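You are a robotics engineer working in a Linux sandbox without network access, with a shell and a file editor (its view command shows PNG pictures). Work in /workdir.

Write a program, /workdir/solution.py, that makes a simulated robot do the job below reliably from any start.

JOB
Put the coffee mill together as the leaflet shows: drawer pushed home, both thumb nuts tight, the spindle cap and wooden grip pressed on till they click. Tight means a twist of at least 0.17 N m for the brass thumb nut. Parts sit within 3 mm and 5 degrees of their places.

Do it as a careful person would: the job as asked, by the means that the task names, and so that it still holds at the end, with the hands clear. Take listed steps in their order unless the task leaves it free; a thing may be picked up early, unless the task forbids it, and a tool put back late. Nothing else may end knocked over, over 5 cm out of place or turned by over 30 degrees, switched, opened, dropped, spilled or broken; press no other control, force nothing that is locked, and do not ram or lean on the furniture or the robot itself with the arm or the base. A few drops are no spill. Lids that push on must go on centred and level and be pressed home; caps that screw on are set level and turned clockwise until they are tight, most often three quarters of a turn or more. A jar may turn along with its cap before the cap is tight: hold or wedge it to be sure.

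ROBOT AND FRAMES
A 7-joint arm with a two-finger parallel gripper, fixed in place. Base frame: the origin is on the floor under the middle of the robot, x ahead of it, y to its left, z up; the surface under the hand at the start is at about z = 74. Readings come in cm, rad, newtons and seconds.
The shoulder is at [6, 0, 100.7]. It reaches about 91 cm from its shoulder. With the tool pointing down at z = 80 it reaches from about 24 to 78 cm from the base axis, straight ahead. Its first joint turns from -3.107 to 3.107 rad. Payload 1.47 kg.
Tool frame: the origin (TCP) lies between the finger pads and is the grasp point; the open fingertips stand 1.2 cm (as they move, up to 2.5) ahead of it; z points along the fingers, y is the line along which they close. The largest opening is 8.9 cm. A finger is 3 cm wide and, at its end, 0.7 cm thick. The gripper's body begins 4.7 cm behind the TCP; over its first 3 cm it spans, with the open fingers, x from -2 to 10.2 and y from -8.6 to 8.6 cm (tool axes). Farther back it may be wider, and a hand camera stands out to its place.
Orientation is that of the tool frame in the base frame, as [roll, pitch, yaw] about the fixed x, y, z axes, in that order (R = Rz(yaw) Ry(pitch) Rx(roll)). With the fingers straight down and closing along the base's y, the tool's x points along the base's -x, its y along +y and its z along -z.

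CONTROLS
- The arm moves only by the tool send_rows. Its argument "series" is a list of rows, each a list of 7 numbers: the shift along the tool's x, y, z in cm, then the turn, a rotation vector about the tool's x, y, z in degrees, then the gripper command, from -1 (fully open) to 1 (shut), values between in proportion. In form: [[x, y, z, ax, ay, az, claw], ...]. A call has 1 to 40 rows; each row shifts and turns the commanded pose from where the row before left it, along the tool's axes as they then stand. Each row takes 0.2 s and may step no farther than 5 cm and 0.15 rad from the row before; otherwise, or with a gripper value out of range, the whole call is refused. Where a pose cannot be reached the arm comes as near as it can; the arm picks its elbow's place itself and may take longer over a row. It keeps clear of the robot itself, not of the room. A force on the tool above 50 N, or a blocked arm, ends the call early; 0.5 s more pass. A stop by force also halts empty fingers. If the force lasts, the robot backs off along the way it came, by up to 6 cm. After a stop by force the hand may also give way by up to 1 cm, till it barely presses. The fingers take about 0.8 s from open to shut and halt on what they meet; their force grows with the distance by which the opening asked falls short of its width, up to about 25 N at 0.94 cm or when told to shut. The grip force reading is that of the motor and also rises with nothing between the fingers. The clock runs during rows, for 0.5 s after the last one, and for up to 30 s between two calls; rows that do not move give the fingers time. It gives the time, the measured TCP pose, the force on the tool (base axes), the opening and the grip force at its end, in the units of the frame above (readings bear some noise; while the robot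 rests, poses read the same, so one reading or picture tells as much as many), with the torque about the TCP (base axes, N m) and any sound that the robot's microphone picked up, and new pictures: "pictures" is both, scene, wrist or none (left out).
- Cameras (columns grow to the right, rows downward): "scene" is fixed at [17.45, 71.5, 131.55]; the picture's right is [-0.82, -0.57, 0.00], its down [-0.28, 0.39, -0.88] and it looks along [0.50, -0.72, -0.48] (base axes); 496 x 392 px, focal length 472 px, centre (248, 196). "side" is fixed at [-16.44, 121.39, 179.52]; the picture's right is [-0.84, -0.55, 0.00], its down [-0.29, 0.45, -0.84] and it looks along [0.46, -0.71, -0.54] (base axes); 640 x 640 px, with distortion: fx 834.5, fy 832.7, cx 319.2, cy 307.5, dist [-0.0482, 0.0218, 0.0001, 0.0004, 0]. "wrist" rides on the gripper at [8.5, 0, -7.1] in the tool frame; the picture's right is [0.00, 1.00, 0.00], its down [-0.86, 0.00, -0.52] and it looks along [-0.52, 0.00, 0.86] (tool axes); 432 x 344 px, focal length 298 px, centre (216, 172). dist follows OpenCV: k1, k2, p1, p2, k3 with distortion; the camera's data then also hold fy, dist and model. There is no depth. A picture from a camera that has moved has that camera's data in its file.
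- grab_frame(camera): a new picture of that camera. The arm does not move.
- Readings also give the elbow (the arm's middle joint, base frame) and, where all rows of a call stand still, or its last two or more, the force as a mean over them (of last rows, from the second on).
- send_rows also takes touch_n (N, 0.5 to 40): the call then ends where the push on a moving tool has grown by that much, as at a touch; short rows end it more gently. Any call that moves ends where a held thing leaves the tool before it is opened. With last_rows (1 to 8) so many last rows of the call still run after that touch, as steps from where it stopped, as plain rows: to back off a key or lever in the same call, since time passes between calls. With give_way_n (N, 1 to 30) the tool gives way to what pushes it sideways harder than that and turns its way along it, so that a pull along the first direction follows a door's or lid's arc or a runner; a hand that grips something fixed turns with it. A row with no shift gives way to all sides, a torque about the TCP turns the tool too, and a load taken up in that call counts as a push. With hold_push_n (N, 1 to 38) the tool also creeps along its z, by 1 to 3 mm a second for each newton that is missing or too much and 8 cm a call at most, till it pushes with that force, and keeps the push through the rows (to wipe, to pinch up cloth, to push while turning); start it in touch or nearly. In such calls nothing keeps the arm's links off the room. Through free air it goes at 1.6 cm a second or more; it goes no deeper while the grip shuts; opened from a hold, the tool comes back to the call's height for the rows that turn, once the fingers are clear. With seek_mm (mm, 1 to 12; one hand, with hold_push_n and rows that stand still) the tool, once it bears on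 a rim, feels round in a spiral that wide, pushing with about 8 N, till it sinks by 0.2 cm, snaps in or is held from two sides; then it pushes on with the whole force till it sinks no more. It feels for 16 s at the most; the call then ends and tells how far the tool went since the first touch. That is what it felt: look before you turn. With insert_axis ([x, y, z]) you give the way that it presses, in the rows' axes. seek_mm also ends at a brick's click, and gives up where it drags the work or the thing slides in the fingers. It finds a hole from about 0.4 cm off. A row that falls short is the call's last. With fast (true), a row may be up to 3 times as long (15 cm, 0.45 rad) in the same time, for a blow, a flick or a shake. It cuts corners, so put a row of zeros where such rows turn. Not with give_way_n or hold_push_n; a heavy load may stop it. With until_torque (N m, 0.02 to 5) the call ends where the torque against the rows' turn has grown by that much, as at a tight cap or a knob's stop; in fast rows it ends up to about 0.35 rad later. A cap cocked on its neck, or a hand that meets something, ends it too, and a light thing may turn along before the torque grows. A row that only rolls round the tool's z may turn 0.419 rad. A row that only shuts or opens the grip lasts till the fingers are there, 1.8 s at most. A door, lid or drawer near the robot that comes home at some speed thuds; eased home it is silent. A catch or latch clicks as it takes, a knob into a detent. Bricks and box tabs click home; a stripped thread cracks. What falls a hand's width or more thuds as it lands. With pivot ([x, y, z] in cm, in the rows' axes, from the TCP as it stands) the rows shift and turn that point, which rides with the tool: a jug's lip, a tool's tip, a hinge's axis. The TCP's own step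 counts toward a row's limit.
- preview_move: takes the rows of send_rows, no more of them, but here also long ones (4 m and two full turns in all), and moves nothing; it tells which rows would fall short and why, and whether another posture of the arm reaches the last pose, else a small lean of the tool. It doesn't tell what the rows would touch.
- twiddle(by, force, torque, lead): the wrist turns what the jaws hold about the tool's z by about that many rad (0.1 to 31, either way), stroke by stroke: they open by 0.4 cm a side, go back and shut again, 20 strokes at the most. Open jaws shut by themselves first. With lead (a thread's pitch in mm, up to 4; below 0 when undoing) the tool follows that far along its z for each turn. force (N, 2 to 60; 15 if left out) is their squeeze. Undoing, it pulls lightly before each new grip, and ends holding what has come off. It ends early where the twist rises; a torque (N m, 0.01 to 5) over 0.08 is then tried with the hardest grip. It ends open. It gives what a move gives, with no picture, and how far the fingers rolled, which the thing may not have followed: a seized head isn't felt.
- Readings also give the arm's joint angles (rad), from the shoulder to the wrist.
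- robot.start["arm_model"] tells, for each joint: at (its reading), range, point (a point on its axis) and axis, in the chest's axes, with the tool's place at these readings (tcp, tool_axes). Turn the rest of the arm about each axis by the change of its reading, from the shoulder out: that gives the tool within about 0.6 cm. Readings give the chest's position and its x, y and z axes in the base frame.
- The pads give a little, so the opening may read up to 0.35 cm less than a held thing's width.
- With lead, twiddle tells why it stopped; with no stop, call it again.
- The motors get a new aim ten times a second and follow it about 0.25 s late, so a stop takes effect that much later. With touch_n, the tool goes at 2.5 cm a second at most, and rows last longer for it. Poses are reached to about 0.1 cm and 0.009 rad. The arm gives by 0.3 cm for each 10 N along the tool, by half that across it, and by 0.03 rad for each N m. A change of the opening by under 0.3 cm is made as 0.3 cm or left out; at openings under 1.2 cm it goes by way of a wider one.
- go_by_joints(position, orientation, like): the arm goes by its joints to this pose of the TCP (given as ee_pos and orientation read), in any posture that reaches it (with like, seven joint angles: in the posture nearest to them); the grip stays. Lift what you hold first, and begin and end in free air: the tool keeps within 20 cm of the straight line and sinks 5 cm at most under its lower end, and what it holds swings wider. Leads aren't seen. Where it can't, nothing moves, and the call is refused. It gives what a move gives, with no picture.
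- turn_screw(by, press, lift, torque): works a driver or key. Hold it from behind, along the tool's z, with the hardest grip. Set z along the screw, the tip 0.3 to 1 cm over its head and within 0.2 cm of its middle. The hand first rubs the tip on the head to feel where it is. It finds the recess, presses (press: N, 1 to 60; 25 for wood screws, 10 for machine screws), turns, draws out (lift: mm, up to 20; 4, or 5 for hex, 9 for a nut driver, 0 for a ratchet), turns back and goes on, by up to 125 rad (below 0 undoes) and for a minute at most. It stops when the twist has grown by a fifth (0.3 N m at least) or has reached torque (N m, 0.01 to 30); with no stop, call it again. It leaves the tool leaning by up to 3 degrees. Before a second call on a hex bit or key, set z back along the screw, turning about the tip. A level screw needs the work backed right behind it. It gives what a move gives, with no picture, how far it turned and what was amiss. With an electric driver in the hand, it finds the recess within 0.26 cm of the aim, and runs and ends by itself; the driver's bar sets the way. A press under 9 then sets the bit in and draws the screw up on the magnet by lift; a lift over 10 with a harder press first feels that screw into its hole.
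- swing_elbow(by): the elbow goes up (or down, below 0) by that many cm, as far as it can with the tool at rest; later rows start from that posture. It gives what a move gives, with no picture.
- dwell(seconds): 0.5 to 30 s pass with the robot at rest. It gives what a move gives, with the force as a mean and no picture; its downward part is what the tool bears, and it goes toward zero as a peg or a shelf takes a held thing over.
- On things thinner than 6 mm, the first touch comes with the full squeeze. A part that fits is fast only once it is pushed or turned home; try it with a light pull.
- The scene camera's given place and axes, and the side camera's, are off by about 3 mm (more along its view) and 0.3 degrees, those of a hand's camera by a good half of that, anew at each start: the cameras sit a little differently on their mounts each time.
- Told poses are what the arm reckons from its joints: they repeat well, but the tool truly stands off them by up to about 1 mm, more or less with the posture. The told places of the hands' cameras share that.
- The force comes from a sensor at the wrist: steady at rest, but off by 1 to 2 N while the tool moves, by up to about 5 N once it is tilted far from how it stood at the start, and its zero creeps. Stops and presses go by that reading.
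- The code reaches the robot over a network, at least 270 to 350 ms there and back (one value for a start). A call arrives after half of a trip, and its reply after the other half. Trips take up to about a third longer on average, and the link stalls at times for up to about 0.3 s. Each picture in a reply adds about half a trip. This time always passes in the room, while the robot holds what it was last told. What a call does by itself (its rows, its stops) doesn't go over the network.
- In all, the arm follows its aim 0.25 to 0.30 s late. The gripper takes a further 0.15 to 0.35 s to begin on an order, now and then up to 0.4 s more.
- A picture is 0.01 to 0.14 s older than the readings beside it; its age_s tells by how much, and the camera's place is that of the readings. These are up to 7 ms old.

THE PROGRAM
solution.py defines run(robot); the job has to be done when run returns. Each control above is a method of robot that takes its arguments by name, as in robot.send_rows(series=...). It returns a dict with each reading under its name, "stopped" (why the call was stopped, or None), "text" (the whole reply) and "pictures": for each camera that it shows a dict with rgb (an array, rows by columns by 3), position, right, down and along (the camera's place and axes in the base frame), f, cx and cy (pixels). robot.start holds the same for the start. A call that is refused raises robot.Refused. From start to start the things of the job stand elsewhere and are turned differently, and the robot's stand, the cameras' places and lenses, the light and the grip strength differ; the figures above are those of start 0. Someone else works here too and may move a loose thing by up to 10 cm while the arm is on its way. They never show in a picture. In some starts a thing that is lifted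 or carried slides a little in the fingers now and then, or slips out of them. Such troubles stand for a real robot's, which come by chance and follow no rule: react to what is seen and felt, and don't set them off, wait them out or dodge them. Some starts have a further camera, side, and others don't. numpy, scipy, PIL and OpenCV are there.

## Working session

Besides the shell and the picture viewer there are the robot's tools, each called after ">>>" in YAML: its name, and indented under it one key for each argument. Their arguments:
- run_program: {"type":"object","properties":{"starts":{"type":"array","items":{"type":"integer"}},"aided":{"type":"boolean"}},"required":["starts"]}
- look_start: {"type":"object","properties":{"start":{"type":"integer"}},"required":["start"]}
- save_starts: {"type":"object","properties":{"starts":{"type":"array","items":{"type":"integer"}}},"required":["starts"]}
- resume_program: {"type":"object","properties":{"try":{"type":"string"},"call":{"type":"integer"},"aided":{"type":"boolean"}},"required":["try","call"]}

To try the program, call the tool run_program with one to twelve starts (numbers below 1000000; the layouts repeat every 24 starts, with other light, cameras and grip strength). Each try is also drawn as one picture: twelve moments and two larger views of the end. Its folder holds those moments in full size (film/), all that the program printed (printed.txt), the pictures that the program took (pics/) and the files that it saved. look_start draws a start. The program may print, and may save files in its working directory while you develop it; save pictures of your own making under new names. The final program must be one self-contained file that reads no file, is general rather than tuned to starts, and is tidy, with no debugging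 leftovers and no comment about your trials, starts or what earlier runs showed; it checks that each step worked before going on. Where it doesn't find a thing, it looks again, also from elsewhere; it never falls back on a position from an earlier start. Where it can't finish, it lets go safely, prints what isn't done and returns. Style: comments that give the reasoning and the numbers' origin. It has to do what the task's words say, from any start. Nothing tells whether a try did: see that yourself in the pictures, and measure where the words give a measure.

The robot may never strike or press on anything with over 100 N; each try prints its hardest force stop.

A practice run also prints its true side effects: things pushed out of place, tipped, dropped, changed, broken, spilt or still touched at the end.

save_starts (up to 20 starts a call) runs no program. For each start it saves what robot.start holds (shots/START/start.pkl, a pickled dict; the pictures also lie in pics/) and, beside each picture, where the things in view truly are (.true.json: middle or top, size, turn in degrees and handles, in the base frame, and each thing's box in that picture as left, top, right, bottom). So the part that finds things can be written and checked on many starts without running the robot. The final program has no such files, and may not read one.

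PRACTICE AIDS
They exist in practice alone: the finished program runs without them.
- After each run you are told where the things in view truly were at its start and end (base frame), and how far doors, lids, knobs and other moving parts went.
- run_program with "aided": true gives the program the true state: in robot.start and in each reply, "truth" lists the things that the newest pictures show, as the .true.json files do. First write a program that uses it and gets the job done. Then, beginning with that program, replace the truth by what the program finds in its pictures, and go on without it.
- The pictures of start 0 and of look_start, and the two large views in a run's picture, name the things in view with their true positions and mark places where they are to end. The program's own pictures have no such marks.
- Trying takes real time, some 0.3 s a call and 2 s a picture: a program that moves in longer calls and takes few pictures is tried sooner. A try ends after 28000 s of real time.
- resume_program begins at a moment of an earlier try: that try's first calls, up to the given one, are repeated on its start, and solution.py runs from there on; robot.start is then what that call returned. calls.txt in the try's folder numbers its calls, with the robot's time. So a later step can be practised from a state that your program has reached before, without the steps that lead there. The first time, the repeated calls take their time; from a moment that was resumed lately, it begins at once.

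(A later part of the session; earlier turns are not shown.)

```bash
cd /workdir; cat src/j_job.py
```

```text
# ---------------------------------------------------------------- the job

# Where to try when a part misses an opening: the openings catch it from about 0.15 cm off.
PECKS = np.array([(0, 0, 0)] * 2 + [radius * turn(Z, angle)[:3, 0] for radius, angles in (
    (0.16, (0, 180, 60, 240, 120, 300)), (0.32, (0, 180, 45, 225, 135, 315, 90, 270))) for angle in angles])
# How far mounted parts can stray, as `doubt` of a fit: the spindle leans on its foot, and the crank sags.
PLAY = {"spindle": (0.06, 0.06, 0.001, 3, 3, 0.001), "crank": (0.15, 0.15, 0.15, 3, 3, 5)}
SLIDING = (0.15, 0.15, 0.001, 0.001, 0.001, 0.001)
SEATED = 0.22                   # the task allows 0.3 cm


class Job(Handler):
    """The steps of the leaflet."""

    def mounted(self, name):
        return next(part for part in self.parts if part.name == name and part.seat is not None)

    def frame(self, guide):
        """The mill's frame as it would be if a mounted part sat exactly in its seat."""
        return self.mill.pose if guide == "mill" else self.mounted(guide).pose @ inverse(self.mounted(guide).seat)

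    def refit_guide(self, guide, views):
        """Fit the mill, and the part on it that the next one has to fit, if enough of that shows."""
        if not self.refit_mill(views):
            raise Trouble("the mill is not where it was")
        if guide == "mill":
            return
        part = self.mounted(guide)
        others, starts = self.things(part) + [self.held] * bool(self.held), [part.pose]
        if guide == "spindle":
            if sum(len(view.outline(Thing(SPINDLE_END, part.pose), others)) for view in views) < 40:
                return
            end = self.mill.pose @ part.seat    # till the bush is on, its end can be 1.5 cm to any side
            x, y, _ = (inverse(end) @ best_shift(SPINDLE_END, end, views, lattice(1.7, 0.08))[1])[:3, 3] / 12
            starts.append(end @ nudge(np.array([0, 0, 0, -y, x, 0])))
        guesses = [Thing(part.shape, start) for start in starts]
        scores = [fit(guess, views, others, PLAY.get(guide, SLIDING), self.mill.pose, (4, 2.5, 2, 1.5), pivot=np.zeros(3))
                  for guess in guesses]
        if max(scores) > 0.33:
            part.pose = guesses[np.argmax(scores - 0.1 * np.arange(len(scores)))].pose
        LOG("guide", guide, np.round(scores, 2), (inverse(self.mill.pose) @ part.pose @ inverse(part.seat) @ shift(z=19))[:3, 3], np.degrees(rotation_vector(inverse(self.mill.pose) @ self.frame(guide))))  #D

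    def work(self, poses, force=3.0):
        """Move the held part through poses while it is pressed lightly down."""
        self.move(*poses, step=0.1, degrees=2, hold_push_n=force, insert_axis=(-self.arm.aim[2, :3]).tolist())

    def lower(self, step, goal):
        """Bring the held part down through its gates.  Part and gate are fitted in the same picture,
        so the errors of the camera and of the arm drop out."""
        arm, part = self.arm, self.held
        goal = inverse(self.mill.pose) @ goal
        middle = carry(goal, part.shape.middle)[2]
        floor = step.seat[2, 3] + middle - carry(step.seat, part.shape.middle)[2]

        def tool_at(gate, height, peck=PECKS[0]):
            frame, aside = self.frame(gate.guide), gate.aside * step.seat[:3, 1] + (height - floor) * Z
            if gate.guide == "spindle":     # the part follows its lean, but stays level
                frame = raised(self.mill.pose, carry(frame, height * Z) - carry(self.mill.pose, height * Z))
            return shift(*peck) @ frame @ shift(*aside) @ goal @ inverse(self.hold)

        def foot(gate):
            frame = self.mill.pose if gate.guide == "spindle" else self.frame(gate.guide)
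            return carry(inverse(frame), part.middle)[2] - middle + floor

        def sight(gate, known_height=False):
            view = self.look()
            self.gauge(view, np.cross(view.tool[:3, 1], Z) if known_height else Z)
            self.refit_guide(gate.guide, [view])
            SHOW("sight_" + part.name, [view], [part, self.mill] + [p for p in self.parts if p.seat is not None and p.name == gate.guide], self.things() + [part], True)  #D
            if Planner(arm, self.things()).crowding(tool_at(gate, floor + 0.4)[None, None], self.grasp.width)[0] > 99:
                raise Trouble(f"the {part.name} has slid too far in the fingers")

        self.travel(tool_at(step.gates[0], step.gates[0].height + 2.2))
        for gate, below in zip(step.gates, [gate.height + 0.6 for gate in step.gates[1:]] + [floor]):
            inside = max(gate.height - 0.4, floor + 0.17)
            for number, peck in enumerate(PECKS):
                if number % 7 == 1:     # resting on the gate tells how deep the part sits in the fingers
                    error = foot(gate) - gate.height
                    self.hold = inverse(arm.pose) @ raised(part.pose, -error * (abs(error) < 0.35) * Z)
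                    self.move(raised(arm.aim, (2.2 if gate == step.gates[0] else 0.6) * Z), step=0.5)
                elif number:
                    self.move(raised(arm.aim, 0.4 * Z), step=0.3)
                if not number or number % 7 == 1:
                    sight(gate, number > 0 and abs(error) < 0.35)
                if self.push(tool_at(gate, gate.height + 0.4, peck), 0.4):
                    self.push(tool_at(gate, max(gate.height - 0.7, floor - 0.3), peck))
                LOG("gate", gate.height, number, round(foot(gate), 2), arm.force, (inverse(self.frame(gate.guide) @ step.seat) @ part.pose)[:2, 3])  #D
                if foot(gate) < inside:
                    break
            else:
                raise Trouble(f"the {part.name} does not go into its place")
            if below < foot(gate) - 0.6:
                self.push(tool_at(gate, below + 0.4, peck), 0.3)
            if foot(gate) > below - 0.1:
                self.push(tool_at(gate, below - 0.35 * (below == floor), peck))
            for radius in (0.12, 0.22):
                LOG("stall?", round(foot(gate), 2), below, arm.force)  #D
                if foot(gate) < below + 0.17:
                    break
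                self.joggle(radius)
                self.push(tool_at(gate, below - 0.35 * (below == floor)))
        LOG("lowered", round(foot(gate), 2), floor, arm.force)  #D

    def joggle(self, radius):
        """Free a part that hangs on an edge: circle it, or twist the crank till its hexagon meets the spindle's."""
        start = self.arm.aim
        if self.held.name == "crank":
            self.work([turn(Z, angle, self.held.pose[:3, 3]) @ start for angle in (16, -16, 0)], 4)
            self.work([turn(Z, angle, self.held.pose[:3, 3]) @ self.arm.aim for angle in (28, 0)], 4)
        else:
            self.work([raised(start, radius * turn(Z, angle)[:3, 0]) for angle in range(0, 720, 45)] + [start])

    def slide_in(self, step):
        """Set the drawer's far end on the mill's foot, which leads into the opening, and slide it in."""
        def tool_at(out, up, nose, aside=0.0):
            return (self.mill.pose @ step.seat @ shift(aside, -out, up)
                    @ turn(X, -nose, DRAWER.bounds[1]) @ inverse(self.hold))

        self.travel(tool_at(12.1, 2.5, 2))
        self.gauge(self.look())
        self.push(tool_at(12.1, 0.6, 2), 0.4)
        for up, aside in itertools.product((-0.08, 0.12), (0, 0.2, -0.2, 0.4, -0.4)):
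            self.move(tool_at(11.9, up, 2, aside), step=0.2)
            entered = self.push(tool_at(10.3, up, 1.5, aside), 0.12, 5)
            LOG("drawer", up, aside, entered, carry(inverse(self.mill.pose), self.held.pose[:3, 3]), self.arm.force)  #D
            if entered:
                self.push(tool_at(DRAWER_OUT, 0.05, 0.3, aside / 2), 0.3, 6)
                LOG("drawer", carry(inverse(self.mill.pose), self.held.pose[:3, 3]), self.arm.force)  #D
                if carry(inverse(self.mill.pose @ step.seat), self.held.pose[:3, 3])[1] > -DRAWER_OUT - 1:
                    return
        self.move(tool_at(12.1, 0.1, 2), tool_at(12.1, 3, 2), step=0.5)
        raise Trouble("the drawer does not go into its opening")

    def push_drawer(self, part, step):
        """Ease the drawer home with the edge of the shut fingers on its knob."""
        def tool_at(out):
            return (self.mill.pose @ step.seat @ shift(0, -4.7 - out, 1.75 + finger_reach(0)) @ hand_down(90))

        out = length(part.pose[:3, 3] - (self.mill.pose @ step.seat)[:3, 3])
        self.arm.grip(0)
        self.travel(backed(tool_at(out + 1), HOVER))
        if self.push(tool_at(out + 1), 0.5):
            self.push(tool_at(0.8), 0.3, 8)
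            self.push(tool_at(-0.5), 0.08, 8)   # the mill itself slides at about 14 N
            LOG("pushed", (inverse(tool_at(0)) @ self.arm.pose)[:3, 3], self.arm.force)  #D
        self.move(self.arm.aim @ shift(-1))
        self.move(backed(self.arm.aim, HOVER + 2))

    def tighten(self, part, step):
        """Run the nut down its stud in strokes of the wrist; the thread advances about 0.1 cm a turn."""
        arm, stud = self.arm, carry(self.mill.pose, step.seat[:3, 3])
        bearing = heading(stud - arm.shoulder)

        def tool_at(tips):
            return shift(*stud[:2], tips + finger_reach(2.4)) @ hand_down(bearing + 150)

        def spin(sense, **options):
            return arm.glide(*(arm.aim @ turn(Z, sense * angle) for angle in (100, 200, 300)), degrees=20, **options)

        tips = max(part.pose[2, 3] + 0.1, stud[2] + 0.35)   # they stay clear of the bridge
        arm.grip(3.6)
        self.travel(backed(tool_at(tips), HOVER))
        self.refit_guide("mill", [self.look()])
        stud = carry(self.mill.pose, step.seat[:3, 3])
        if not self.push(tool_at(tips), 0.3):
            self.move(backed(arm.aim, HOVER))
            raise Trouble("the fingers met something on their way to the nut")
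        for stroke in range(14):
            arm.grip(0)
            free = spin(1, until_torque=0.2, **({"hold_push_n": 3} if stroke < 1 else {}))
            LOG("stroke", stroke, free, arm.opening, arm.pose[:3, 3] - stud, arm.force, arm.stopped[:50])  #D
            if not free:
                break
            arm.grip(3.5)
            spin(-1)
            tips = max(tips - 0.09, stud[2] + 0.35)
            arm.glide(tool_at(tips))
        arm.twiddle(by=6, lead=1.0, torque=TIGHT, force=25)
        tight = "rose to the torque" in arm.stopped
        LOG("twiddle", arm.stopped, arm.text[-120:].replace("\n", "|"))  #D
        self.release(3.6)
        if not tight:
            raise Trouble("the nut has not come tight")

    def press(self, part, step):
        """Press on the part's top with the shut fingertips, harder and harder till it clicks."""
        arm, top = self.arm, carry(part.pose, part.shape.bounds[1, 2] * Z)
        tool = shift(*top + finger_reach(0) * Z) @ hand_down(heading(top - arm.shoulder))
        if "snap" in arm.heard:
            return
        arm.grip(0)
        self.travel(backed(tool, 3))
        self.push(backed(tool, 0.5), 0.4)
        self.push(backed(tool, -0.8))
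        for force in (8, 14, 20, 26, 32, 38):
            arm.send([[0, 0, 0, 0, 0, 0, 1]] * 12, hold_push_n=force)
            LOG("press", force, arm.pose[:3, 3] - tool[:3, 3], arm.force, arm.heard)  #D
            if "snap" in arm.heard:
                break
        else:                   # a push fit may need 45 N; plain rows stop by themselves at 50
            arm.send([[0, 0, 0.1, 0, 0, 0, 1]] * 8)
        arm.aim = arm.pose
        self.move(backed(tool, 0.5), step=0.3)
        self.move(backed(tool, 4))
        if "snap" not in arm.heard:
            raise Trouble(f"the {part.name} has not clicked")

    def examine(self, part, step):
        """Look at a part on the mill.  Gives how far short of its seat it is; one that is out of line counts as loose."""
        guide = step.gates[-1].guide if step.gates else "mill"
        views = self.look_at(part)
        self.refit_guide("spindle" if guide == "burr" else guide, views)    # the bridge will hide the spindle
        seat, others = self.frame(guide) @ step.seat, self.things(part)
        way = seat[:3, 2] if step.gates else -seat[:3, 1]
        found = []
        for start in (part.pose, best_shift(part.shape, seat, views, np.arange(-0.2, 9, 0.1)[:, None] * way)[1]):
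            guess = Thing(part.shape, start)
            found.append((fit(guess, views, others, (0.4, 0.4, 0.4, 5, 5, 5 if part.spins else 0.001), start), guess.pose))
        worth, part.pose = max(found, key=first)
        error = part.pose[:3, 3] - seat[:3, 3]
        short, aside = error @ way, length(np.cross(error, way))
        askew = max(angle_between(part.pose[:3, k], seat[:3, k]) for k in ((0, 2) if part.name == "lid" else (2,)))
        LOG("examine", part.name, [round(f[0], 2) for f in found], "short %.2f aside %.2f askew %.1f" % (short, aside, askew))  #D
        SHOW("examine_" + part.name, views, [part], others)  #D
        if worth < 0.3 or aside > 0.35 or askew > (10 if "spindle" in (guide, part.name) else 5):
            part.seat = None
            raise Trouble(f"the {part.name} is not in line with its place")
        if part.name not in PLAY:       # the others rest flat, whatever the fit's noise says
            part.pose = raised(seat, part.middle - carry(seat, part.shape.middle))
        return short

    def mount(self, part, step):
        """Take a loose part and put it on the mill.  If no grasp does for both, it is first moved to a handier spot."""
        views = self.find(part)
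        seat = self.mill.pose @ step.seat
        lift = LIFT * Z
        if step.gates:
            if length((part.middle - carry(seat, part.shape.middle))[:2]) < 1.5:    # it hangs above its seat
                lift = max(LIFT, TABLE + step.gates[0].height + 1 - carry(part.pose, part.shape.skin)[:, 2].min()) * Z
            entry = (step.gates[0].height - step.seat[2, 3] + 2.2) * Z
            drops = [(drop, 2 * drop) for drop in sorted({0, step.drop})]
            goals = np.concatenate([part.alike(raised(seat, (step.proud + drop) * Z)) for drop, _ in drops])
            costs = np.repeat([cost for _, cost in drops], len(goals) // len(drops))
        else:
            entry, goals, costs = (DRAWER_OUT - 12) * seat[:3, 1], (seat @ shift(0, -DRAWER_OUT))[None], 0
        planner = Planner(self.arm, [Thing(SPINDLE, self.mill.pose @ thing.seat) if thing.shape is SPINDLE and thing.seat is not None
                                     else thing for thing in self.things(part)])    # a leaning spindle gives way
        plan = planner.carrying(part, lift, goals, costs, entry)
        LOG("plan", part.name, round(planner.cost, 1), plan and (round(plan[0].cost, 1), round(angle_between((plan[1] @ plan[0].tool)[:3, 2], -Z)), round(angle_between((plan[2] @ plan[0].tool)[:3, 2], -Z))))  #D
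        if plan is None:
            return self.set_aside(part, views, lift=lift)
        self.arm.heard = ""
        self.take(part, *plan[:2], views, lift)
        try:
            self.lower(step, plan[2]) if step.gates else self.slide_in(step)
        except Trouble:
            if step.gates and length((self.arm.pose @ self.hold)[:2, 3] - seat[:2, 3]) < 3:     # straight up and off again
                lowest = carry(self.arm.pose @ self.hold, part.shape.skin)[:, 2].min()
                self.push(raised(self.arm.aim, max(0, TABLE + step.gates[0].height + 1.5 - lowest) * Z), 0.4, 12)
            raise
        self.release()
        # From here on its pose is kept close to the seat's, whichever way round it went on.
        part.seat, part.pose = step.seat, raised(seat, part.middle - carry(seat, part.shape.middle))

    def do(self, step):
        """Carry out a step, and look that it has worked."""
        finish = {"drawer": self.push_drawer, "nut": self.tighten, "cap": self.press, "grip": self.press}.get(step.name)
        seat = carry(self.mill.pose, step.seat[:3, 3])
        part = min((part for part in self.parts if part.name == step.name and part.seat is None),
                   key=lambda part: 999 if part.pose is None else length(part.middle - seat))
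        for _ in range(10):
            try:
                if part.seat is None:
                    self.mount(part, step)
                if part.seat is None:
                    continue
                short = self.examine(part, step)
                if finish and short < step.proud + (0.4 if step.gates else 7):
                    finish(part, step)
                    short = self.examine(part, step)
                if short < SEATED:
                    return
                part.seat = part.seat if step.name == "drawer" else None
                raise Trouble(f"the {part.name} is {short:.1f} cm short of its seat")
            except Trouble as trouble:
                self.recover(trouble)
        raise Trouble(f"the {part.name} did not get into its place")

    def withdraw(self):
        """Leave the hand empty and well above the mill."""
        try:
            if self.held:
                self.put_down()
            self.travel(shift(self.arm.shoulder[0] + 36, 0, 110) @ hand_down())
        except Trouble as trouble:
            print("The hand stays where it is:", trouble)
        self.arm.grip(WIDEST)


def run(robot):
    job, steps = Job(robot), list(STEPS)
    try:
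        job.take_stock()
        job.bring_mill()
        while steps:
            CHECKPOINT(job, steps)  #D
            job.do(steps[0])
            steps.pop(0)
        print("The mill is put together.")
    except Trouble as trouble:
        print(f"Stopped: {trouble}.  Not done:", ", ".join(step.name for step in steps))
    job.withdraw()
```

```bash
cd /workdir; cat src/f_plan.py src/g_parts.py
```

```text
# ---------------------------------------------------------------- keeping clear

WALL = 98.0                     # the wall behind the table, less a centimetre


@lru_cache(maxsize=64)
def hand_balls(opening):
    """Balls (x, y, z, radius) that fill the hand, in the tool's frame; the sizes are
    the task's, and for the links and the camera's bracket those seen in pictures."""
    tip, half, balls = finger_reach(opening), opening / 2, []
    for side in (1, -1):
        balls += [(x, side * (half + y), tip - 0.1, 0.1) for x in (-1.4, 0, 1.4) for y in (0.1, 0.6)]
        balls += [(x, side * (half + r), tip - back, r) for back, r in ((0.35, 0.35), (1, 0.38), (1.7, 0.42), (2.5, 0.48), (3.3, 0.55))
                  for x in np.linspace(r - 1.5, 1.5 - r, 4)]
        balls += [(x, side * (half + out), tip - back, r) for back, out, r in ((4.6, 1.15, 1.15), (6.1, 1.9, 1.3), (7.7, 2.9, 1.4))
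                  for x in (-0.4, 0.4)]
    balls += [(x, y, -5.6, 1.0) for x in (-1.4, 0, 1.4) for y in np.linspace(-4.2, 4.2, 7)]
    balls += [(0, y, -8.3, 2.9) for y in (-2.4, 0, 2.4)] + [(0, 0, z, 4.2) for z in (-13, -18, -23)]
    balls += [(-4.7, y, -10.2, 2.0) for y in (-1.2, 1.2)] + [(9, 0, -7, 2.1), (6.8, 0, -8.8, 1.6), (4.5, 0, -10.5, 1.6)]
    return np.array(balls)


def posed(poses, balls):
    """Balls carried by each of many poses."""
    centres = balls[:, :3] @ np.swapaxes(poses[..., :3, :3], -1, -2) + poses[..., None, :3, 3]
    return np.concatenate([centres, np.broadcast_to(balls[:, 3:], (*centres.shape[:-1], 1))], -1)


def dots(points):
    return np.c_[points, np.zeros(len(points))]


def forearm_balls(pivots):
    """Balls round the forearm and the wrist, for rows of the joints' pivots."""
    shares = np.linspace(0.2, 1, 5)[:, None]
    centres = pivots[:, None, 3] * (1 - shares) + pivots[:, None, 5] * shares
    return np.concatenate([centres, np.full((*centres.shape[:-1], 1), 6.5)], -1)


def clearance(balls, things, room=True, limit=3.0):
    """The smallest gap, up to a limit, between each row of balls and the things, the table and the wall."""
    flat = balls.reshape(-1, 4)
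    centres, radii = flat[:, :3], flat[:, 3]
    gaps = np.full(len(flat), limit)
    if room:
        gaps = np.minimum(gaps, np.minimum(centres[:, 2] - TABLE, WALL - centres[:, 0]) - radii)
    low, high = (centres - radii[:, None]).min(0) - limit, (centres + radii[:, None]).max(0) + limit
    for thing in things:
        middle, half = thing.middle, np.abs(thing.pose[:3, :3]) @ (thing.shape.bounds[1] - thing.shape.middle)
        if (middle - half > high).any() or (middle + half < low).any():
            continue
        near = np.nonzero(centres[:, 2] - radii < middle[2] + half[2] + limit)[0]
        near = near[(np.abs(centres[near, :2] - middle[:2]) - half[:2]).max(1) < radii[near] + limit]
        for solid in thing.shape.solids if len(near) else ():
            own = carry(solid.back @ inverse(thing.pose), centres[near])
            close = np.maximum(solid.bounds[0] - own, own - solid.bounds[1]).max(1) < radii[near] + gaps[near]
            if close.any():
                gaps[near[close]] = np.minimum(gaps[near[close]], solid.distance(own[close]) - radii[near[close]])
    return gaps.reshape(balls.shape[:-1]).min(-1)


def raised(poses, vector):
    return shift(*vector) @ poses


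def backed(poses, distance):
    return poses @ shift(z=-distance)


# ---------------------------------------------------------------- grasps

class Pinch:
    """A line on a part that can lie between the pads, which then close along `across` to `width`."""

    def __init__(self, width, foot, top, across=Y, cost=0.0):
        self.width, self.across, self.cost = width, unit(across), cost
        self.foot, self.top = (end * Z if np.isscalar(end) else np.array(end, float) for end in (foot, top))


class Grasp:
    """The tool's pose in a part's frame, and the fingers' opening on it and beside it."""

    def __init__(self, tool, width, opening, cost=0.0):
        self.tool, self.width, self.opening, self.cost = tool, width, opening, cost


HOVER = 6.0                     # the fingers come in and go out straight over this distance


def ways_in(tools):
    return np.stack([backed(tools, way) for way in (0, 0.8, 2, 3.6, HOVER)], -3)


@lru_cache(maxsize=None)
def grasps_on(shape, pinches):
    """The ways to lay the pads on a shape's pinches: from all round, more or less deep,
    in the pads' middle or off it.  The more of the line they cover, the surer they hold."""
    grasps, alone = [], [Thing(shape, np.eye(4))]
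    for pinch in pinches:
        span, along = length(pinch.top - pinch.foot), unit(pinch.top - pinch.foot)
        line, reach = np.linspace(pinch.foot, pinch.top, 21), finger_reach(pinch.width)
        frame = shift(*line[10])
        frame[:3, :3] = np.transpose([np.cross(along, pinch.across), pinch.across, -along])
        depths = np.r_[span / 2 - 0.1, np.arange(min(0.35, span / 2) - span / 2, span / 2 + 1.3, 0.2 + span / 10)]
        ways = np.array(list(itertools.product(depths, (0, -0.85, 0.85))))
        tools = np.array([frame @ turn(Y, pitch) for pitch in range(-180, 180, 15)])[:, None] @ np.array(
            [shift(aside, 0, depth - reach) for depth, aside in ways])
        x, _, z, _ = np.moveaxis(posed(inverse(tools), dots(line)), -1, 0)
        inside = np.minimum(1.45 - np.abs(x), np.minimum(reach - z, z - reach + 3.8))
        covered, deepest = span * np.mean(inside > 0.02, -1), inside.max(-1)
        costs = (pinch.cost + 3 * (1 - np.minimum(covered / min(span, 2.6), 1))
                 + 2 * np.maximum(0, 1 - deepest) + 0.5 * np.abs(ways[:, 1]))
        # Seen end-on, a part hides the pin that it has to find, and its own lean doesn't show.
        slant = angle_between(tools[..., :3, :3] @ (-8.5, 0, 7.1 + reach), Z)
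        costs += 4 * np.maximum(0, 1 - np.minimum(slant, 180 - slant) / 35)
        holds = (covered > min(0.45, 0.6 * span)) & (deepest > 0.28)
        for room, cramped in ((1.5, 0), (0.8, 1.5)):
            gaps = clearance(posed(ways_in(tools[holds]), hand_balls(pinch.width + room)), alone, False, 0.3).min(1)
            grasps += [Grasp(tool, pinch.width, pinch.width + room, cost + cramped)
                       for tool, cost, gap in zip(tools[holds], costs[holds], gaps) if gap > 0.22]
    return grasps


class Planner:
    """Chooses how the hand takes and sets down a part, and its way between poses, among known things."""

    def __init__(self, arm, things):
        self.arm, self.things = arm, things

    def awkwardness(self, tools):
        """A cost for hand poses: leaning is bad, and so is a wrist turned far from its middle.  The arm's
        kinematics keep the point 25 cm behind the TCP between 21 and 72 cm from the shoulder."""
        lean = angle_between(tools[..., :3, 2], -Z)
        outward = (tools[..., :3, 3] - self.arm.shoulder) * [1, 1, 0]
        level = (tools[..., :3, 0] + tools[..., :3, 2] * tools[..., 2:3, 0]) * [1, 1, 0]
        stretch = length(tools[..., :3, 3] - 25 * tools[..., :3, 2] - self.arm.shoulder)
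        return np.where((lean < 95) & (stretch > 21) & (stretch < 72),
                        (lean / 22) ** 2 + (angle_between(level, outward) / 130) ** 2, np.inf)

    def crowding(self, poses, opening):
        """A cost for the smallest gap round the hand along each row of poses."""
        gaps = clearance(posed(poses, hand_balls(opening)), self.things, limit=1.5).min(1)
        return np.where(gaps > 0.06, 0.35 / np.maximum(gaps, 0.06) - 0.35 / 1.5, np.inf)

    def stretching(self, poses):
        """A cost for the arm's posture along each row of poses."""
        joints, reached = self.arm.solve(poses)
        reached &= clearance(forearm_balls(self.arm.forward(joints)[1]), self.things, limit=1.1) > 1
        joints = joints.reshape(len(poses), -1, 7)
        # Straight rows would flip the wrist where its middle joint passes through zero.
        smooth = (np.ptp(joints, axis=1).max(1) < 1.0) & (np.abs(joints[..., 5]).min(1) > 0.22)
        cost = np.maximum(0, 0.9 - joints[..., 3].min(1)) + np.maximum(0, np.abs(joints[..., 6]).max(1) - 2.7)
        return np.where(reached.reshape(len(poses), -1).all(1) & smooth, 6 * cost, np.inf)

    def cheapest(self, grasp, tools, costs, way, most=np.inf):
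        """Of some places where the fingers could take or leave a part, the best: its cost and its number.
        The open hand comes or goes along its axis, and the closed one along `way`."""
        numbers = np.nonzero(costs < most)[0]
        if len(numbers):
            numbers = numbers[np.argsort(rough := costs[numbers] + self.crowding(tools[numbers, None], grasp.opening))]
            numbers = numbers[:min(6, np.sum(rough < most))]
        if not len(numbers):
            return np.inf, None
        coming = ways_in(tools[numbers])
        going = np.stack([raised(tools[numbers], share * way) for share in (0, 0.15, 0.4, 0.7, 1)], 1)
        costs = costs[numbers] + np.maximum(self.crowding(coming, grasp.opening), self.crowding(going, grasp.width))
        left = costs < most
        if left.any():
            costs[left] += self.stretching(np.stack([coming[left, 0], coming[left, -1], going[left, -1]], 1))
        return costs.min(), numbers[costs.argmin()]

    def carrying(self, part, lift, goals, extra, entry, best=24.0):
        """The cheapest grasp that takes a part and brings it to one of the goals: the grasp, the part's
        pose as the grasp takes it, and the goal.  None if all cost more than leaning by 60 degrees."""
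        starts, grasps = part.alike(part.pose), grasps_on(part.shape, part.pinches)
        tools = np.array([grasp.tool for grasp in grasps])[:, None]
        tips = np.array([[[x, 0, finger_reach(grasp.width), 1] for x in (-1.5, 1.5)] for grasp in grasps])
        takes, puts = (np.where(np.einsum("pk,gkj,gtj->gpt", poses[:, 2], tools[:, 0], tips).min(2) > TABLE + 0.05,
                                weight * self.awkwardness(poses @ tools) + more, np.inf)
                       for poses, weight, more in ((starts, 1, 0), (goals, 1.5, extra)))
        bounds = [grasp.cost for grasp in grasps] + takes.min(1) + puts.min(1)
        choice = None
        for number in np.argsort(bounds):
            grasp, most = grasps[number], best - 0.15 - 0.02 * best     # a small gain isn't worth the search
            if bounds[number] >= most:
                break
            put, goal = self.cheapest(grasp, goals @ grasp.tool, puts[number], entry, most - grasp.cost - takes[number].min())
            take, start = self.cheapest(grasp, starts @ grasp.tool, takes[number], lift, most - grasp.cost - put)
            if grasp.cost + take + put < best:
                best, choice = grasp.cost + take + put, (grasp, starts[start], goals[goal])
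        self.cost = best  #D
        return choice

    def gaps_along(self, joints, balls):
        tools, pivots, _ = self.arm.forward(joints)
        return tools, np.minimum(clearance(posed(tools, balls), self.things), clearance(forearm_balls(pivots), self.things))

    def route(self, goal, balls):
        """Joint angles to go through to a pose, straight in the joints from one to the next:
        directly, or over poses above the start and the end.  None if there is no such way."""
        heights = (3, 7, 12, 18, 25)
        ends = []
        for pose, joints in ((self.arm.pose, self.arm.joints), (goal, self.arm.solve(goal)[0][0])):
            inward = unit((self.arm.shoulder - pose[:3, 3]) * [1, 1, 0])
            solved, reached = self.arm.solve([raised(pose, height * (Z + pull * inward)) for height in heights for pull in (0, 0.5, 1.2)])
            ends.append([(0, joints)] + [(height + 2, options[able.argmax()]) for height, options, able
                                         in zip(heights, solved.reshape(-1, 3, 7), reached.reshape(-1, 3)) if able.any()])
        rims, rim_gaps = self.gaps_along([end[0][1] for end in ends], balls)

        @lru_cache(maxsize=None)
        def along(*pair):
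            a, b = (ends[side][number][1] for side, number in pair)
            return self.gaps_along(np.linspace(a, b, 2 + int(np.abs(b - a) @ (45, 45, 20, 35, 15, 20, 7))), balls)

        def free(care, *pair):
            # The arm cuts corners, so a way keeps 2 cm clear, except right above an end that is itself tighter.
            tools, gaps = along(*pair)
            need = np.min([min(gap, 0.7 * care * gap) - 0.05 + 0.3 * care * length(tools[:, :2, 3] - rim[:2, 3])
                           for rim, gap in zip(rims, rim_gaps)], 0)
            return (gaps > np.minimum(need, 2.0 * care)).all()

        def ladder(care, side, top):
            """Straight in the joints is bowed in the room, so a way up may have to call at lower poses."""
            for rung in range(top):
                if free(care, (side, rung), (side, top)) and (below := ladder(care, side, rung)):
                    return below + [ends[side][top][1]]
            return [] if top else [ends[side][0][1]]

        pairs = sorted(itertools.product(*(range(len(end)) for end in ends)),
                       key=lambda pair: ends[0][pair[0]][0] + ends[1][pair[1]][0])
        for care, (i, j) in itertools.product((1, 0.3), pairs):
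            if (up := ladder(care, 0, i)) and (down := ladder(care, 1, j)) and free(care, (0, i), (1, j)):
                return up[1:] + down[::-1]
        return None


# ---------------------------------------------------------------- the parts and their seats

def both_ways(width, foot, top, across, cost=0.0):
    return [Pinch(width, foot, top, side * np.array(across), cost) for side in (1, -1)]


def new_parts():
    """The mill's parts.  Large and plain ones come first, since what is found is left out of later
    searches.  The widths are what the fingers read on them; a pinch far from the weight costs more."""
    rim = both_ways(0.66, (4.95, 0, 2.95), (5.38, 0, 4.2), (1.25, 0, -0.43))
    bar = [pinch for x in (0, -2, 2, -3.6, 3.6) for pinch in both_ways(2.2, (x, 0, 0), (x, 0, 0.8), Y, 0.5 * abs(x))]
    hub = [Pinch(2.4, 0.05, 1.3, Y), Pinch(2.4, 0.05, 1.3, -Y, 3)]     # on the arm's side, the camera can't see the spindle
    hub += both_ways(1.14, (3.3, 0, 0.55), (3.3, 0, 1.2), Y, 4) + both_ways(0.64, (THROW, 0, 1.4), (THROW, 0, 3.1), X, 6)
    knob = [Pinch(1.41, (0, KNOB, 0.9), (0, KNOB, 2.05), turn(Z, yaw)[:3, 0]) for yaw in range(0, 360, 45)]
    knob += [pinch for x in (0, -0.9, 0.9) for pinch in both_ways(4.35, (x - 0.6, 3.37, 0.5), (x + 0.6, 3.37, 0.5), Y, 8)]
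    walls = [pinch for x in (0, -2.6, 2.6) for pinch in both_ways(0.99, (x, -0.5, 3.0), (x, -0.5, 4.8), Y, 0.4 * abs(x))]
    walls += [pinch for x in (-4.38, 4.38) for y in (2.0, 5.5, 9) for pinch in both_ways(0.48, (x, y, 2), (x, y, 4), X, 3)]
    walls += both_ways(0.48, (0, 11.06, 2), (0, 11.06, 4), Y, 3)
    pillar, nut = [Pinch(1.6, 0, 4.7)], [Pinch(2.4, 0.4, 1.4)]
    return [Part("hopper", HOPPER, BRASS, rim, lies=45),
            Part("bridge", BRIDGE, BLACK, bar, spins=2, flips=True),
            Part("crank", CRANK, BLACK, hub, spins=1),
            *(Part("lid", LID, WOOD, knob, spins=1) for _ in range(2)),
            Part("drawer", DRAWER, WOOD, walls, spins=1),
            Part("washer", WASHER, RED, [Pinch(2.8, 0, 0.4)], flips=True),
            Part("wheel", WHEEL, STEEL, [Pinch(4.0, 0, 0.8)], flips=True),
            Part("burr", BURR, DULL_STEEL, [Pinch(4.2, 0.05, 2.55)], flips=True),
            Part("spindle", SPINDLE, DULL_STEEL, [Pinch(0.8, 4.8, 10.4)], lies=85),
            Part("collar", COLLAR, STEEL, [Pinch(2.2, 0, 0.8)], flips=True),
            Part("spring", SPRING, STEEL, [Pinch(1.6, 0, 1.95)], flips=True),
            *(Part("pillar", PILLAR, BRASS, pillar, flips=True) for _ in range(2)),
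            Part("bush", BUSH, BRONZE, [Pinch(2.4, 0.8, 1.5)], lies=55),
            *(Part("nut", NUT, PALE_BRASS, nut) for _ in range(2)),
            Part("cap", CAP, BRASS, [Pinch(1.76, 0, 1.2)]),
            Part("grip", GRIP, WOOD, [Pinch(2.76, 2.2, 3.4)], lies=82)]


TIP, STUD_TOP = 19.3, 15.9      # heights in the mill of the spindle's and the studs' ends
DRAWER_OUT = 4.5                # the drawer is let go this far out; its weight is then over the mill's foot
TIGHT = 0.25                    # N m; the task asks for 0.17

# A height in the mill at which a part's foot has to find an opening, the thing
# that it must fit there, and how far to the back of its seat it should pass.
Gate = namedtuple("Gate", "height guide aside", defaults=[0.0])


class Step:
    """A step of the leaflet: a part, its seat in the mill's frame, and its gates.  A part that
    slides down by itself may be let go `drop` above its seat, and one that has to be
    screwed or pressed goes in freely only to `proud` above it."""

    def __init__(self, name, seat, *gates, drop=0.0, proud=0.0):
        self.name, self.seat, self.drop, self.proud = name, seat, drop, proud
        self.gates = [Gate(*gate) for gate in gates]


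ON_TIP, ON_STUD = (TIP, "spindle"), (STUD_TOP, "mill")
STEPS = [Step("drawer", shift(0, -6.5, 1.15)),
         Step("burr", shift(z=7.8), (9.3, "mill")),
         Step("spindle", shift(z=6.02), (10.4, "mill"), (7.6, "mill")),
         Step("spring", shift(z=10.4), ON_TIP, drop=0.5),
         Step("collar", shift(z=12.35), ON_TIP, drop=0.5),
         *(Step("pillar", shift(x, 0, 9.0), ON_STUD) for x in (-STUD, STUD)),
         Step("hopper", shift(z=9.35), (TIP, "mill"), (10.4, "burr")),
         Step("bridge", shift(z=13.7), ON_TIP, ON_STUD),
         Step("bush", shift(z=13.75), ON_TIP, (14.5, "bridge")),
         *(Step("nut", shift(x, 0, 14.5), ON_STUD, proud=0.8) for x in (-STUD, STUD)),
         *(Step("lid", shift(z=13.25) @ turn(Z, yaw), (15.2, "hopper", 0.25), (13.6, "hopper")) for yaw in (0, 180)),
         Step("wheel", shift(z=15.3), ON_TIP, drop=0.5),
         Step("washer", shift(z=16.1), ON_TIP, drop=0.5),
         Step("crank", shift(z=16.55), ON_TIP),
         Step("cap", shift(z=18.2), ON_TIP, proud=0.1),
         Step("grip", shift(THROW, 0, 17.85), (19.75, "crank"), proud=0.1)]
```

```bash
cd /workdir; cat src/h_scout.py; cat dev/wrap.py; cat dev/ed.py; cat dev/replay.py; cat dev/build.sh
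```

```text
# ---------------------------------------------------------------- knowing where things are

class Scout:
    """Moves the hand among the things on the table, and keeps track of where they are."""

    def __init__(self, robot):
        self.robot, self.arm = robot, Arm(robot)
        self.lens = Lens(robot.start["pictures"]["wrist"], self.arm.pose)
        self.parts, self.boards, self.others = new_parts(), [], []
        self.mill = Thing(MILL)
        self.held = self.grasp = self.hold = None   # the part in the fingers, their grasp, its pose in the tool's frame

    def things(self, *but):
        return [thing for thing in (*self.boards, self.mill, *self.others, *self.parts)
                if thing.pose is not None and thing is not self.held and thing not in but]

    def planner(self, *but):
        return Planner(self.arm, self.things(*but))

    def look(self):
        return View(self.robot.grab_frame(camera="wrist")["pictures"]["wrist"], self.lens, self.arm.opening)

    def feel(self):
        """Note where the held part now is, and make sure that it is still between the pads."""
        if self.held is None:
            return
        part = self.held
        part.pose = self.arm.pose @ self.hold
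        if "left the tool" in self.arm.stopped:
            self.arm.grip(0)    # the fingers close in on it again if it only slid
        if self.arm.opening < 0.25:
            self.held = None
            part.lose()
            raise Trouble(f"the {part.name} slipped out of the fingers")

    def move(self, *goals, **options):
        """Glide, and go on after a stop that only came from a hitch in the grip.  True if nothing was met."""
        for _ in range(4):
            arrived = self.arm.glide(*goals, **options)
            hitch = "left the tool" in self.arm.stopped
            self.feel()
            if not hitch or len(goals) > 1:
                break
        return arrived

    def travel(self, goal):
        """Go to a pose by a way that is clear of all known things."""
        for _ in range(4):
            balls = hand_balls(round(self.arm.opening, 1))
            if self.held:
                balls = np.r_[balls, dots(carry(self.hold, self.held.shape.skin))]
            route = self.planner().route(goal, balls)
            LOG("route", goal[:3, 3], route and len(route))  #D
            if route is None:
                raise Trouble("there is no clear way for the hand")
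            if all(self.arm.jump(joints) for joints in route):
                return self.feel()
            why = self.arm.stopped
            self.feel()
            if "left the tool" not in why:
                break
        raise Trouble(f"the arm was stopped on its way: {why}")

    def aimed(self, attitudes, eyes):
        """Tool poses with these attitudes that bring the camera to these points."""
        tools = np.array(attitudes)
        tools[..., :3, 3] = eyes - tools[..., :3, :3] @ self.lens.mount[:3, 3]
        return tools

    def survey(self):
        """Pictures of the whole table from three arcs round the shoulder.  The camera stays 34 cm
        above it, where a picture spans 50 cm, and the fingertips 20 cm, above all that stands there."""
        start = raised(self.arm.pose, max(0, 110 - self.arm.pose[2, 3]) * Z)
        if self.mill.pose is None:
            self.arm.jump(self.arm.solve(start)[0][0])      # the elbow may start out low and to one side
        views, sense = [], -1 if self.arm.pose[1, 3] > 0 else 1
        for radius, pitch, span, count in ((44, 22, 54, 5), (60, 28, 54, 8), (76, 45, 49, 8)):
            for bearing in sense * np.linspace(-span, span, count):
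                eye = self.arm.shoulder * [1, 1, 0] + radius * turn(Z, bearing)[:3, 0] + 108 * Z
                self.travel(self.aimed(hand_down(bearing, pitch), eye))
                if self.arm.opening < WIDEST - 0.2:
                    self.arm.grip(WIDEST)
                views.append(self.look())
            sense = -sense
        return views

    def look_at(self, thing, count=2, distance=None, views=()):
        """Add to some pictures of a thing till there are so many, from directions well apart.
        At the usual distance the thing fills the picture's middle, just beyond the fingertips."""
        views, distance = list(views), distance or 15 + 0.7 * thing.shape.size
        points = carry(thing.pose, thing.shape.core[:16])
        attitudes = np.array([hand_down(yaw, pitch) for yaw in range(0, 360, 20) for pitch in (-12, 0, 15, 30, 45)] * 4)
        sights, farther = (attitudes @ self.lens.mount)[:, :3, 2], np.repeat([0, 3, 7, 13], len(attitudes) // 4)
        eyes = thing.middle - (distance + farther[:, None]) * sights
        tools, planner = self.aimed(attitudes, eyes), self.planner()
        costs = 0.15 * planner.awkwardness(tools) + farther / 3
        free = np.isfinite(costs) & (clearance(posed(tools, hand_balls(WIDEST)), planner.things, limit=2.1) > 2)
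        eyes, sights, tools, costs = eyes[free], sights[free], tools[free], costs[free]
        if not len(tools):
            raise Trouble("the camera can't get near enough")
        joints = self.arm.solve(tools)[0]
        costs += planner.stretching(tools[:, None])
        checked = np.zeros(len(tools), bool)
        while len(views) < count:
            effort = 0.6 * np.abs(joints - self.arm.joints).max(1)
            for view in views:
                effort += 8 * np.maximum(0, 1 - angle_between(sights, thing.middle - view.camera[:3, 3]) / 50)
            while not checked[best := np.argmin(costs + effort)]:
                checked[best] = True
                costs[best] += 6 * hidden(points, eyes[best], self.things(thing)).mean()
            if not np.isfinite(costs[best]):
                raise Trouble("the camera can't get near enough")
            self.travel(tools[best])
            if self.arm.opening < WIDEST - 0.2:
                self.arm.grip(WIDEST)
            views.append(self.look())
        return views

    def take_stock(self):
        """Find all that is on the table, and learn the camera's errors on the way."""
        views = self.survey()
        learn_table_tint(self.lens, views)
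        self.boards, self.mill = find_boards(views), find_mill(views)
        calibrate(self.lens, views, [*self.boards, self.mill], [self.mill])
        self.others = [find_leaflet(views, self.boards[1])]
        self.others += find_clutter(views, [self.mill, *self.others])
        find_parts(self.parts, views, self.things(), [board.middle for board in self.boards])
        close = self.look_at(self.mill, 5, 23)
        face_front(self.mill, close)
        calibrate(self.lens, views + close, [*self.boards, self.mill], self.things(*self.boards))
        face_front(self.mill, close)
        for part in self.parts:         # wood on the bare table, say, is hard to tell from afar
            if part.pose is None:
                self.inspect(part, self.search_table(part, views))
        LOG("lens", self.lens.error[:3, 3], np.degrees(rotation_vector(self.lens.error)), "missing", [p.name for p in self.parts if p.pose is None])  #D
        SHOW("mill", close, [self.mill], self.things())  #D

    def place_mill(self, pose):
        """What is on the mill goes along with it."""
        for part in self.parts:
            if part.seat is not None:
                part.pose = pose @ inverse(self.mill.pose) @ part.pose
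        self.mill.pose = pose

    def refit_mill(self, views, doubt=0.3, reaches=(4, 2.5, 2, 1.5), guess=None):
        mill = Thing(MILL, self.mill.pose if guess is None else guess)
        worth = fit(mill, views, self.things(self.mill) + [self.held] * bool(self.held),
                    (doubt, doubt, 0.001, 0.001, 0.001, 10 * doubt), reaches=reaches)
        LOG("mill", round(worth, 2), "moved", mill.pose[:2, 3] - self.mill.pose[:2, 3], round(heading(mill.pose[:3, 0]) - heading(self.mill.pose[:3, 0]), 1))  #D
        if worth > FAIR:
            self.place_mill(mill.pose)
        return worth > FAIR

    def search_mill(self, views, reach, swing):
        """Look for the mill within some distance and angle of where it was."""
        offsets = lattice(reach, 0.3)
        guesses = [best_shift(MILL, self.mill.pose @ turn(Z, yaw), views, offsets) for yaw in range(-swing, swing + 1, 2)]
        return self.refit_mill(views, 1.0, (8, 5, 3, 2), max(guesses, key=first)[1])

    def check_mill(self):
        """Make sure of where the mill stands; it may have been pushed, or moved by someone."""
        if not self.refit_mill(self.look_at(self.mill, 2, 26), 1.0, (8, 5, 3, 2)):
            self.search_mill(self.look_at(self.mill, 3, 36), 12, 44)
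            if not self.refit_mill(self.look_at(self.mill, 2, 26), 1.0, (8, 5, 3, 2)):
                raise Trouble("the mill is not where it was")

    def confirm(self, part, views):
        """Fit a loose part afresh in close pictures.  From afar, a small one that lies may pass for upright."""
        others, guess = self.things(part), Thing(part.shape, part.pose)
        fit(guess, views, others, (1, 1, 0.5, 15, 15, 15), reaches=(8, 5, 3, 2, 1.5))
        found = [(belief(part, guess.pose, views, others), guess.pose)]
        if found[0][0] < (0.8 if part.shape.size < 2.5 else SURE):
            place = np.array([*part.middle[:2], carry(part.pose, part.shape.skin)[:, 2].min() + 0.9])
            found += [locate(part, views, others, [place], upright, 4) for upright in (True, False)]
        worth, pose = max(found, key=first)
        LOG("confirm", part.name, [round(f[0], 2) for f in found], pose is not None and (carry(pose, part.shape.middle), round(tilt_of(pose))))  #D
        SHOW("confirm_" + part.name, views, [Thing(part.shape, pose)], others)  #D
        part.pose = pose if worth > FAIR else None
        return worth > FAIR

    def suspects(self, part, views, places):
        """The few poses at these places that the pictures speak for at all, the likeliest first."""
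        others = self.things(part)
        found = [max((locate(part, views, others, [place], upright, 3) for upright in (True, False)), key=first)
                 for place in places]
        LOG("suspects", part.name, [(round(w, 2), carry(p, part.shape.middle).round()) for w, p in sorted(found, key=first)[::-1][:4] if w])  #D
        return [pose for worth, pose in sorted(found, key=first)[::-1][:3] if worth > 0.3]

    def search_near(self, part):
        views = self.look_at(Thing(CAP, shift(*part.last[:2], TABLE + 1)), 4, 32)
        return self.suspects(part, views, seeds(part, views, self.things(), TABLE + 1.5, [part.last], 8))

    def search_on_mill(self, part):
        """A part may lie on the mill at any height, so the search starts from each spot where a small ball would rest."""
        spots = self.mill.pose[:3, 3] + lattice(9, 1.2 + 0.8 * part.shape.size)
        columns = spots[:, None] + np.arange(17, 0, -0.4)[:, None] * Z
        gaps = clearance(dots(columns.reshape(-1, 3))[:, None], self.things(), limit=0.6).reshape(len(spots), -1)
        spots = columns[np.arange(len(spots)), np.argmax(gaps < 0.5, 1)] + 0.6 * Z
        return self.suspects(part, self.look_at(Thing(CAP, self.mill.pose @ shift(z=11)), 4, 22), spots)

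    def search_table(self, part, views=None):
        views, homes = views or self.survey(), [thing.middle for thing in (*self.boards, self.mill)]
        return self.suspects(part, views, seeds(part, views, self.things(), TABLE + 1.5, homes, 16))

    def inspect(self, part, poses):
        """Look closely at some poses till one proves to be the part's.  Gives the pictures that show it, or None."""
        for part.pose in poses:
            try:
                if self.confirm(part, views := self.look_at(part)):
                    return views
            except Trouble as trouble:
                print(f"No close look for the {part.name}:", trouble)
        part.pose = None

    def find(self, part):
        """Get close pictures of a loose part.  If it isn't where it was, look ever farther round for it."""
        searches = [self.search_table]
        if part.pose is not None:
            part.last = part.middle
            if views := self.inspect(part, [part.pose]):
                return views
        if part.last is not None:
            by_mill = bool(length((part.last - self.mill.middle)[:2]) < 14)
            searches = [self.search_on_mill] * by_mill + [self.search_near, self.search_table] + [self.search_on_mill] * (not by_mill)
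        for search in searches:
            LOG("search", part.name, search.__name__, part.last)  #D
            if views := self.inspect(part, search(part)):
                return views
        raise Trouble(f"the {part.name} is nowhere to be seen")


# ======== dev wrapper
import pickle, time, traceback, os, sys
np.set_printoptions(precision=2, suppress=True, linewidth=200, legacy="1.25")
_log = None; _state = dict(t=0, n=0, pic=0, truth=[], job=None)
_NAMES = {'mill': 'coffee mill', 'burr': 'ring burr', 'spindle': 'mill spindle', 'spring': 'coil spring', 'collar': 'spring collar', 'hopper': 'bean hopper', 'pillar': 'brass pillar', 'lid': 'hopper lid', 'bridge': 'iron bridge', 'bush': 'bearing bush', 'wheel': 'setting wheel', 'washer': 'fibre washer', 'crank': 'crank handle', 'drawer': 'mill drawer', 'nut': 'brass thumb nut', 'cap': 'spindle cap', 'grip': 'wooden grip'}
def LOG(*a):
    if _log: print(f"{_state['t']:6.1f} #{_state['n']}", *a, file=_log)
def _draw(view, things, others, held):
    k = 2; im = cv2.resize((255 * (view.rgb[..., ::-1] / 255.) ** .7).astype(np.uint8), None, fx=k, fy=k, interpolation=cv2.INTER_CUBIC)
    for i, t in enumerate(things):
        if t.pose is None: continue
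        n = view.outline(t, [x for x in others if x is not t], held and i == 0)
        pts, _, miss, _ = view.match(t, n, 2)
        for p, m in zip(view.project(pts)[0], miss): cv2.circle(im, tuple(np.int32(((p + .5) * k - .5) * 8)), 7, (0, 255, 0) if abs(m) < 1 else (0, 0, 255), -1, 16, 3)
    return im
def SHOW(name, views, things, others, held=False):
    if not _log: return
    os.makedirs('show', exist_ok=True)
    cv2.imwrite(f"show/{_state['n']:04d}_{name}.jpg", np.hstack([_draw(v, things, others, held) for v in views[:3]]), [cv2.IMWRITE_JPEG_QUALITY, 85])
    _save(f"show/{_state['n']:04d}_{name}.pkl", views=[v.number for v in views], things=[t.pose for t in things])
    for t in things:
        true = [x for x in _state['truth'] if x['name'] == _NAMES.get(getattr(t, 'name', name.split('_')[-1] if t.shape is not MILL else 'mill'))]
        if true and t.pose is not None and t.shape is not MILL:
            x = min(true, key=lambda x: length(x['centre'] - t.middle))
            LOG('      true', x['name'], x['centre'], 'tilt', x['tilt'], 'yaw', x['yaw'], 'mine-true', t.middle - x['centre'], 'tilt', round(tilt_of(t.pose), 1))
def _save(path, **more):
    j = _state['job']
    pickle.dump(dict(n=_state['n'], error=j.lens.error, mount=j.lens.mount, tint=j.lens.table_tint, boards=[b.pose for b in j.boards], mill=j.mill.pose, others=[(None if o.shape is LEAFLET else o.shape.solids[0].loops[0], o.pose) for o in j.others],
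        parts=[(p.pose, p.seat, p.last) for p in j.parts], held=j.held and j.parts.index(j.held), hold=j.hold, grasp=j.grasp and vars(j.grasp), claw=j.arm.claw, aim=j.arm.aim, model=_state['model'], **more), open(path, 'wb'))
def _load(j, d):
    j.lens.error, j.lens.mount, j.lens.table_tint = d['error'], d['mount'], d['tint']
    j.boards = [Thing(s, p) for s, p in zip((LEFT_BOARD, RIGHT_BOARD), d['boards'])]; j.mill.pose = d['mill']
    j.others = [Thing(LEAFLET if o is None else Shape(Solid(o, (0, 4))), p) for o, p in d['others']]
    for p, v in zip(j.parts, d['parts']): p.pose, p.seat, p.last = v
    j.held = None if d['held'] is None else j.parts[d['held']]; j.hold = d['hold']; j.grasp = d['grasp'] and Grasp(**d['grasp']); j.arm.claw, j.arm.aim = d['claw'], d['aim']
def CHECKPOINT(job, steps):
    LOG('=====', steps[0].name, 'cpu', round(time.process_time())); _save(f'step{len(STEPS) - len(steps):02d}.pkl', step=len(STEPS) - len(steps))
class _Robot:
    def __init__(s, robot): s.r, s.start, s.Refused = robot, dict(robot.start), robot.Refused
    def __getattr__(s, name):
        def call(**k):
            _state['n'] += 1
            try: o = getattr(s.r, name)(**k)
            except s.Refused as e: _state['n'] -= 1; LOG('REFUSED', name, e); raise
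            _state['t'] = o.get('t', _state['t'])
            if name == 'grab_frame': _state['truth'] = o.get('truth', [])
            odd = [l for l in o['text'].split('\n') if not l.startswith(('stopped', 't:', 'ee_', 'orient', 'contact', 'moment', 'opening', 'gripper_f', 'joint', 'elbow', 'chest', 'mean force', 'stops so far'))]
            if name != 'grab_frame' and (odd or o['stopped'] and 'as much as was asked' not in o['stopped']): LOG('   !', name, (o['stopped'] or '')[:90], odd, 'open', o['opening'])
            return o
        return call
_look = Scout.look
def _looking(self):
    v = _look(self); v.number = _state['n']; os.makedirs('views', exist_ok=True)
    pickle.dump(dict(png=cv2.imencode('.png', v.rgb)[1], told=v.told, f=v.focal, centre=v.centre, opening=v.opening, truth=_state['truth']), open(f'views/{v.number:04d}.pkl', 'wb')); return v
Scout.look = _looking
_init = Scout.__init__
def _initing(self, robot): _state['job'] = self; _init(self, robot)
Scout.__init__ = _initing
_run = run
def run(robot):
    global _log
    _log = open('log.txt', 'w', buffering=1); robot = _Robot(robot)
    try:
        if 'arm_model' not in robot.start:
            d = pickle.load(open(open('/workdir/dev/resume.txt').read().strip(), 'rb')); robot.start.update(d['model']); _state['n'] = d['n']; _state['model'] = d['model']
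            robot.start['pictures'] = dict(wrist=dict(position=[0, 0, 0], right=X, down=Y, along=Z))
            job = Job(robot); _load(job, d); steps = STEPS[d['step']:]
            try:
                while steps: CHECKPOINT(job, steps); job.do(steps[0]); steps.pop(0)
            except Trouble as t: print('Stopped', t)
            job.withdraw()
        else:
            _state['model'] = {k: robot.start[k] for k in ('arm_model', 'chest position', 'chest axes')}
            _run(robot)
    except Exception:
        LOG(traceback.format_exc()); print('CRASH', traceback.format_exc()[-600:])
    LOG('END cpu', round(time.process_time()))
def sub(f,a,b):
    f='/workdir/src/'+[n for n in __import__('os').listdir('/workdir/src') if n.startswith(f+'_')][0]
    s=open(f).read(); assert s.count(a)==1,(f,a[:80],s.count(a)); open(f,'w').write(s.replace(a,b))
def between(f,a,z,b):
    "replace from the start of a up to (not including) z"
    f='/workdir/src/'+[n for n in __import__('os').listdir('/workdir/src') if n.startswith(f+'_')][0]
    s=open(f).read(); assert s.count(a)==1,(f,a[:80],s.count(a)); i=s.index(a); k=s.index(z,i+1) if z else len(s); open(f,'w').write(s[:i]+b+s[k:])
import sys,glob,pickle; sys.path.insert(0,'/workdir/dev'); sys.path.insert(0,'/workdir/tmp')
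import sol; from sol import *
import geo; from geo import tile
class FakeRobot:
    class Refused(Exception): pass
def rundir(r):
    return sorted(glob.glob(f'/workdir/runs/*{r}'))[-1]
def view(d,n,lens):
    v=pickle.load(open(f'{d}/views/{n:04d}.pkl','rb'))
    w=View(dict(rgb=cv2.imdecode(v['png'],1),position=v['told'][:3,3],right=v['told'][:3,0],down=v['told'][:3,1],along=v['told'][:3,2],f=v['f'],cx=v['centre'][0]+.5,cy=v['centre'][1]+.5),lens,v['opening'])
    w.number=n; w.truth=v['truth']; return w
def load(r,n):
    "job as it stood at show/n (or 'step05'), its views, the shown poses"
    d=rundir(r); f=f'{d}/{n}.pkl' if isinstance(n,str) else sorted(glob.glob(f'{d}/show/{n:04d}_*.pkl'))[-1]; s=pickle.load(open(f,'rb'))
    R=FakeRobot(); R.start=dict(geo.start(0)); R.start.update(s['model']); j=Job(R); sol._load(j,s); j.arm.pose=j.arm.aim; j.arm.joints=j.arm.solve(j.arm.pose)[0][0]; j.dir=d
    V=[view(d,k,j.lens) for k in s.get('views',[])]
    if V: j.arm.opening=V[-1].opening
    j.part=lambda name:[p for p in j.parts if p.name==name]
    return j,V,s.get('things')
def draw(views,things,others=(),held=False,k=2):
    return [cv2.resize(sol._draw(v,things,list(others),held),None,fx=k/2,fy=k/2,interpolation=cv2.INTER_CUBIC) for v in views]
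sol._log=sys.stdout; sol.SHOW=lambda *a,**k:None
#!/bin/bash
# build.sh [dev|final] -> solution.py ; always also dev/sol.py (with the dev wrapper)
cd /workdir; cat src/[a-z]_*.py dev/wrap.py > dev/sol.py
if [ "$1" = dev ]; then cp dev/sol.py solution.py; elif [ "$1" = final ]; then cat src/[a-z]_*.py | grep -v '#D$' > solution.py; fi
python -m py_compile dev/sol.py solution.py; python -m pyflakes dev/sol.py 2>/dev/null
```

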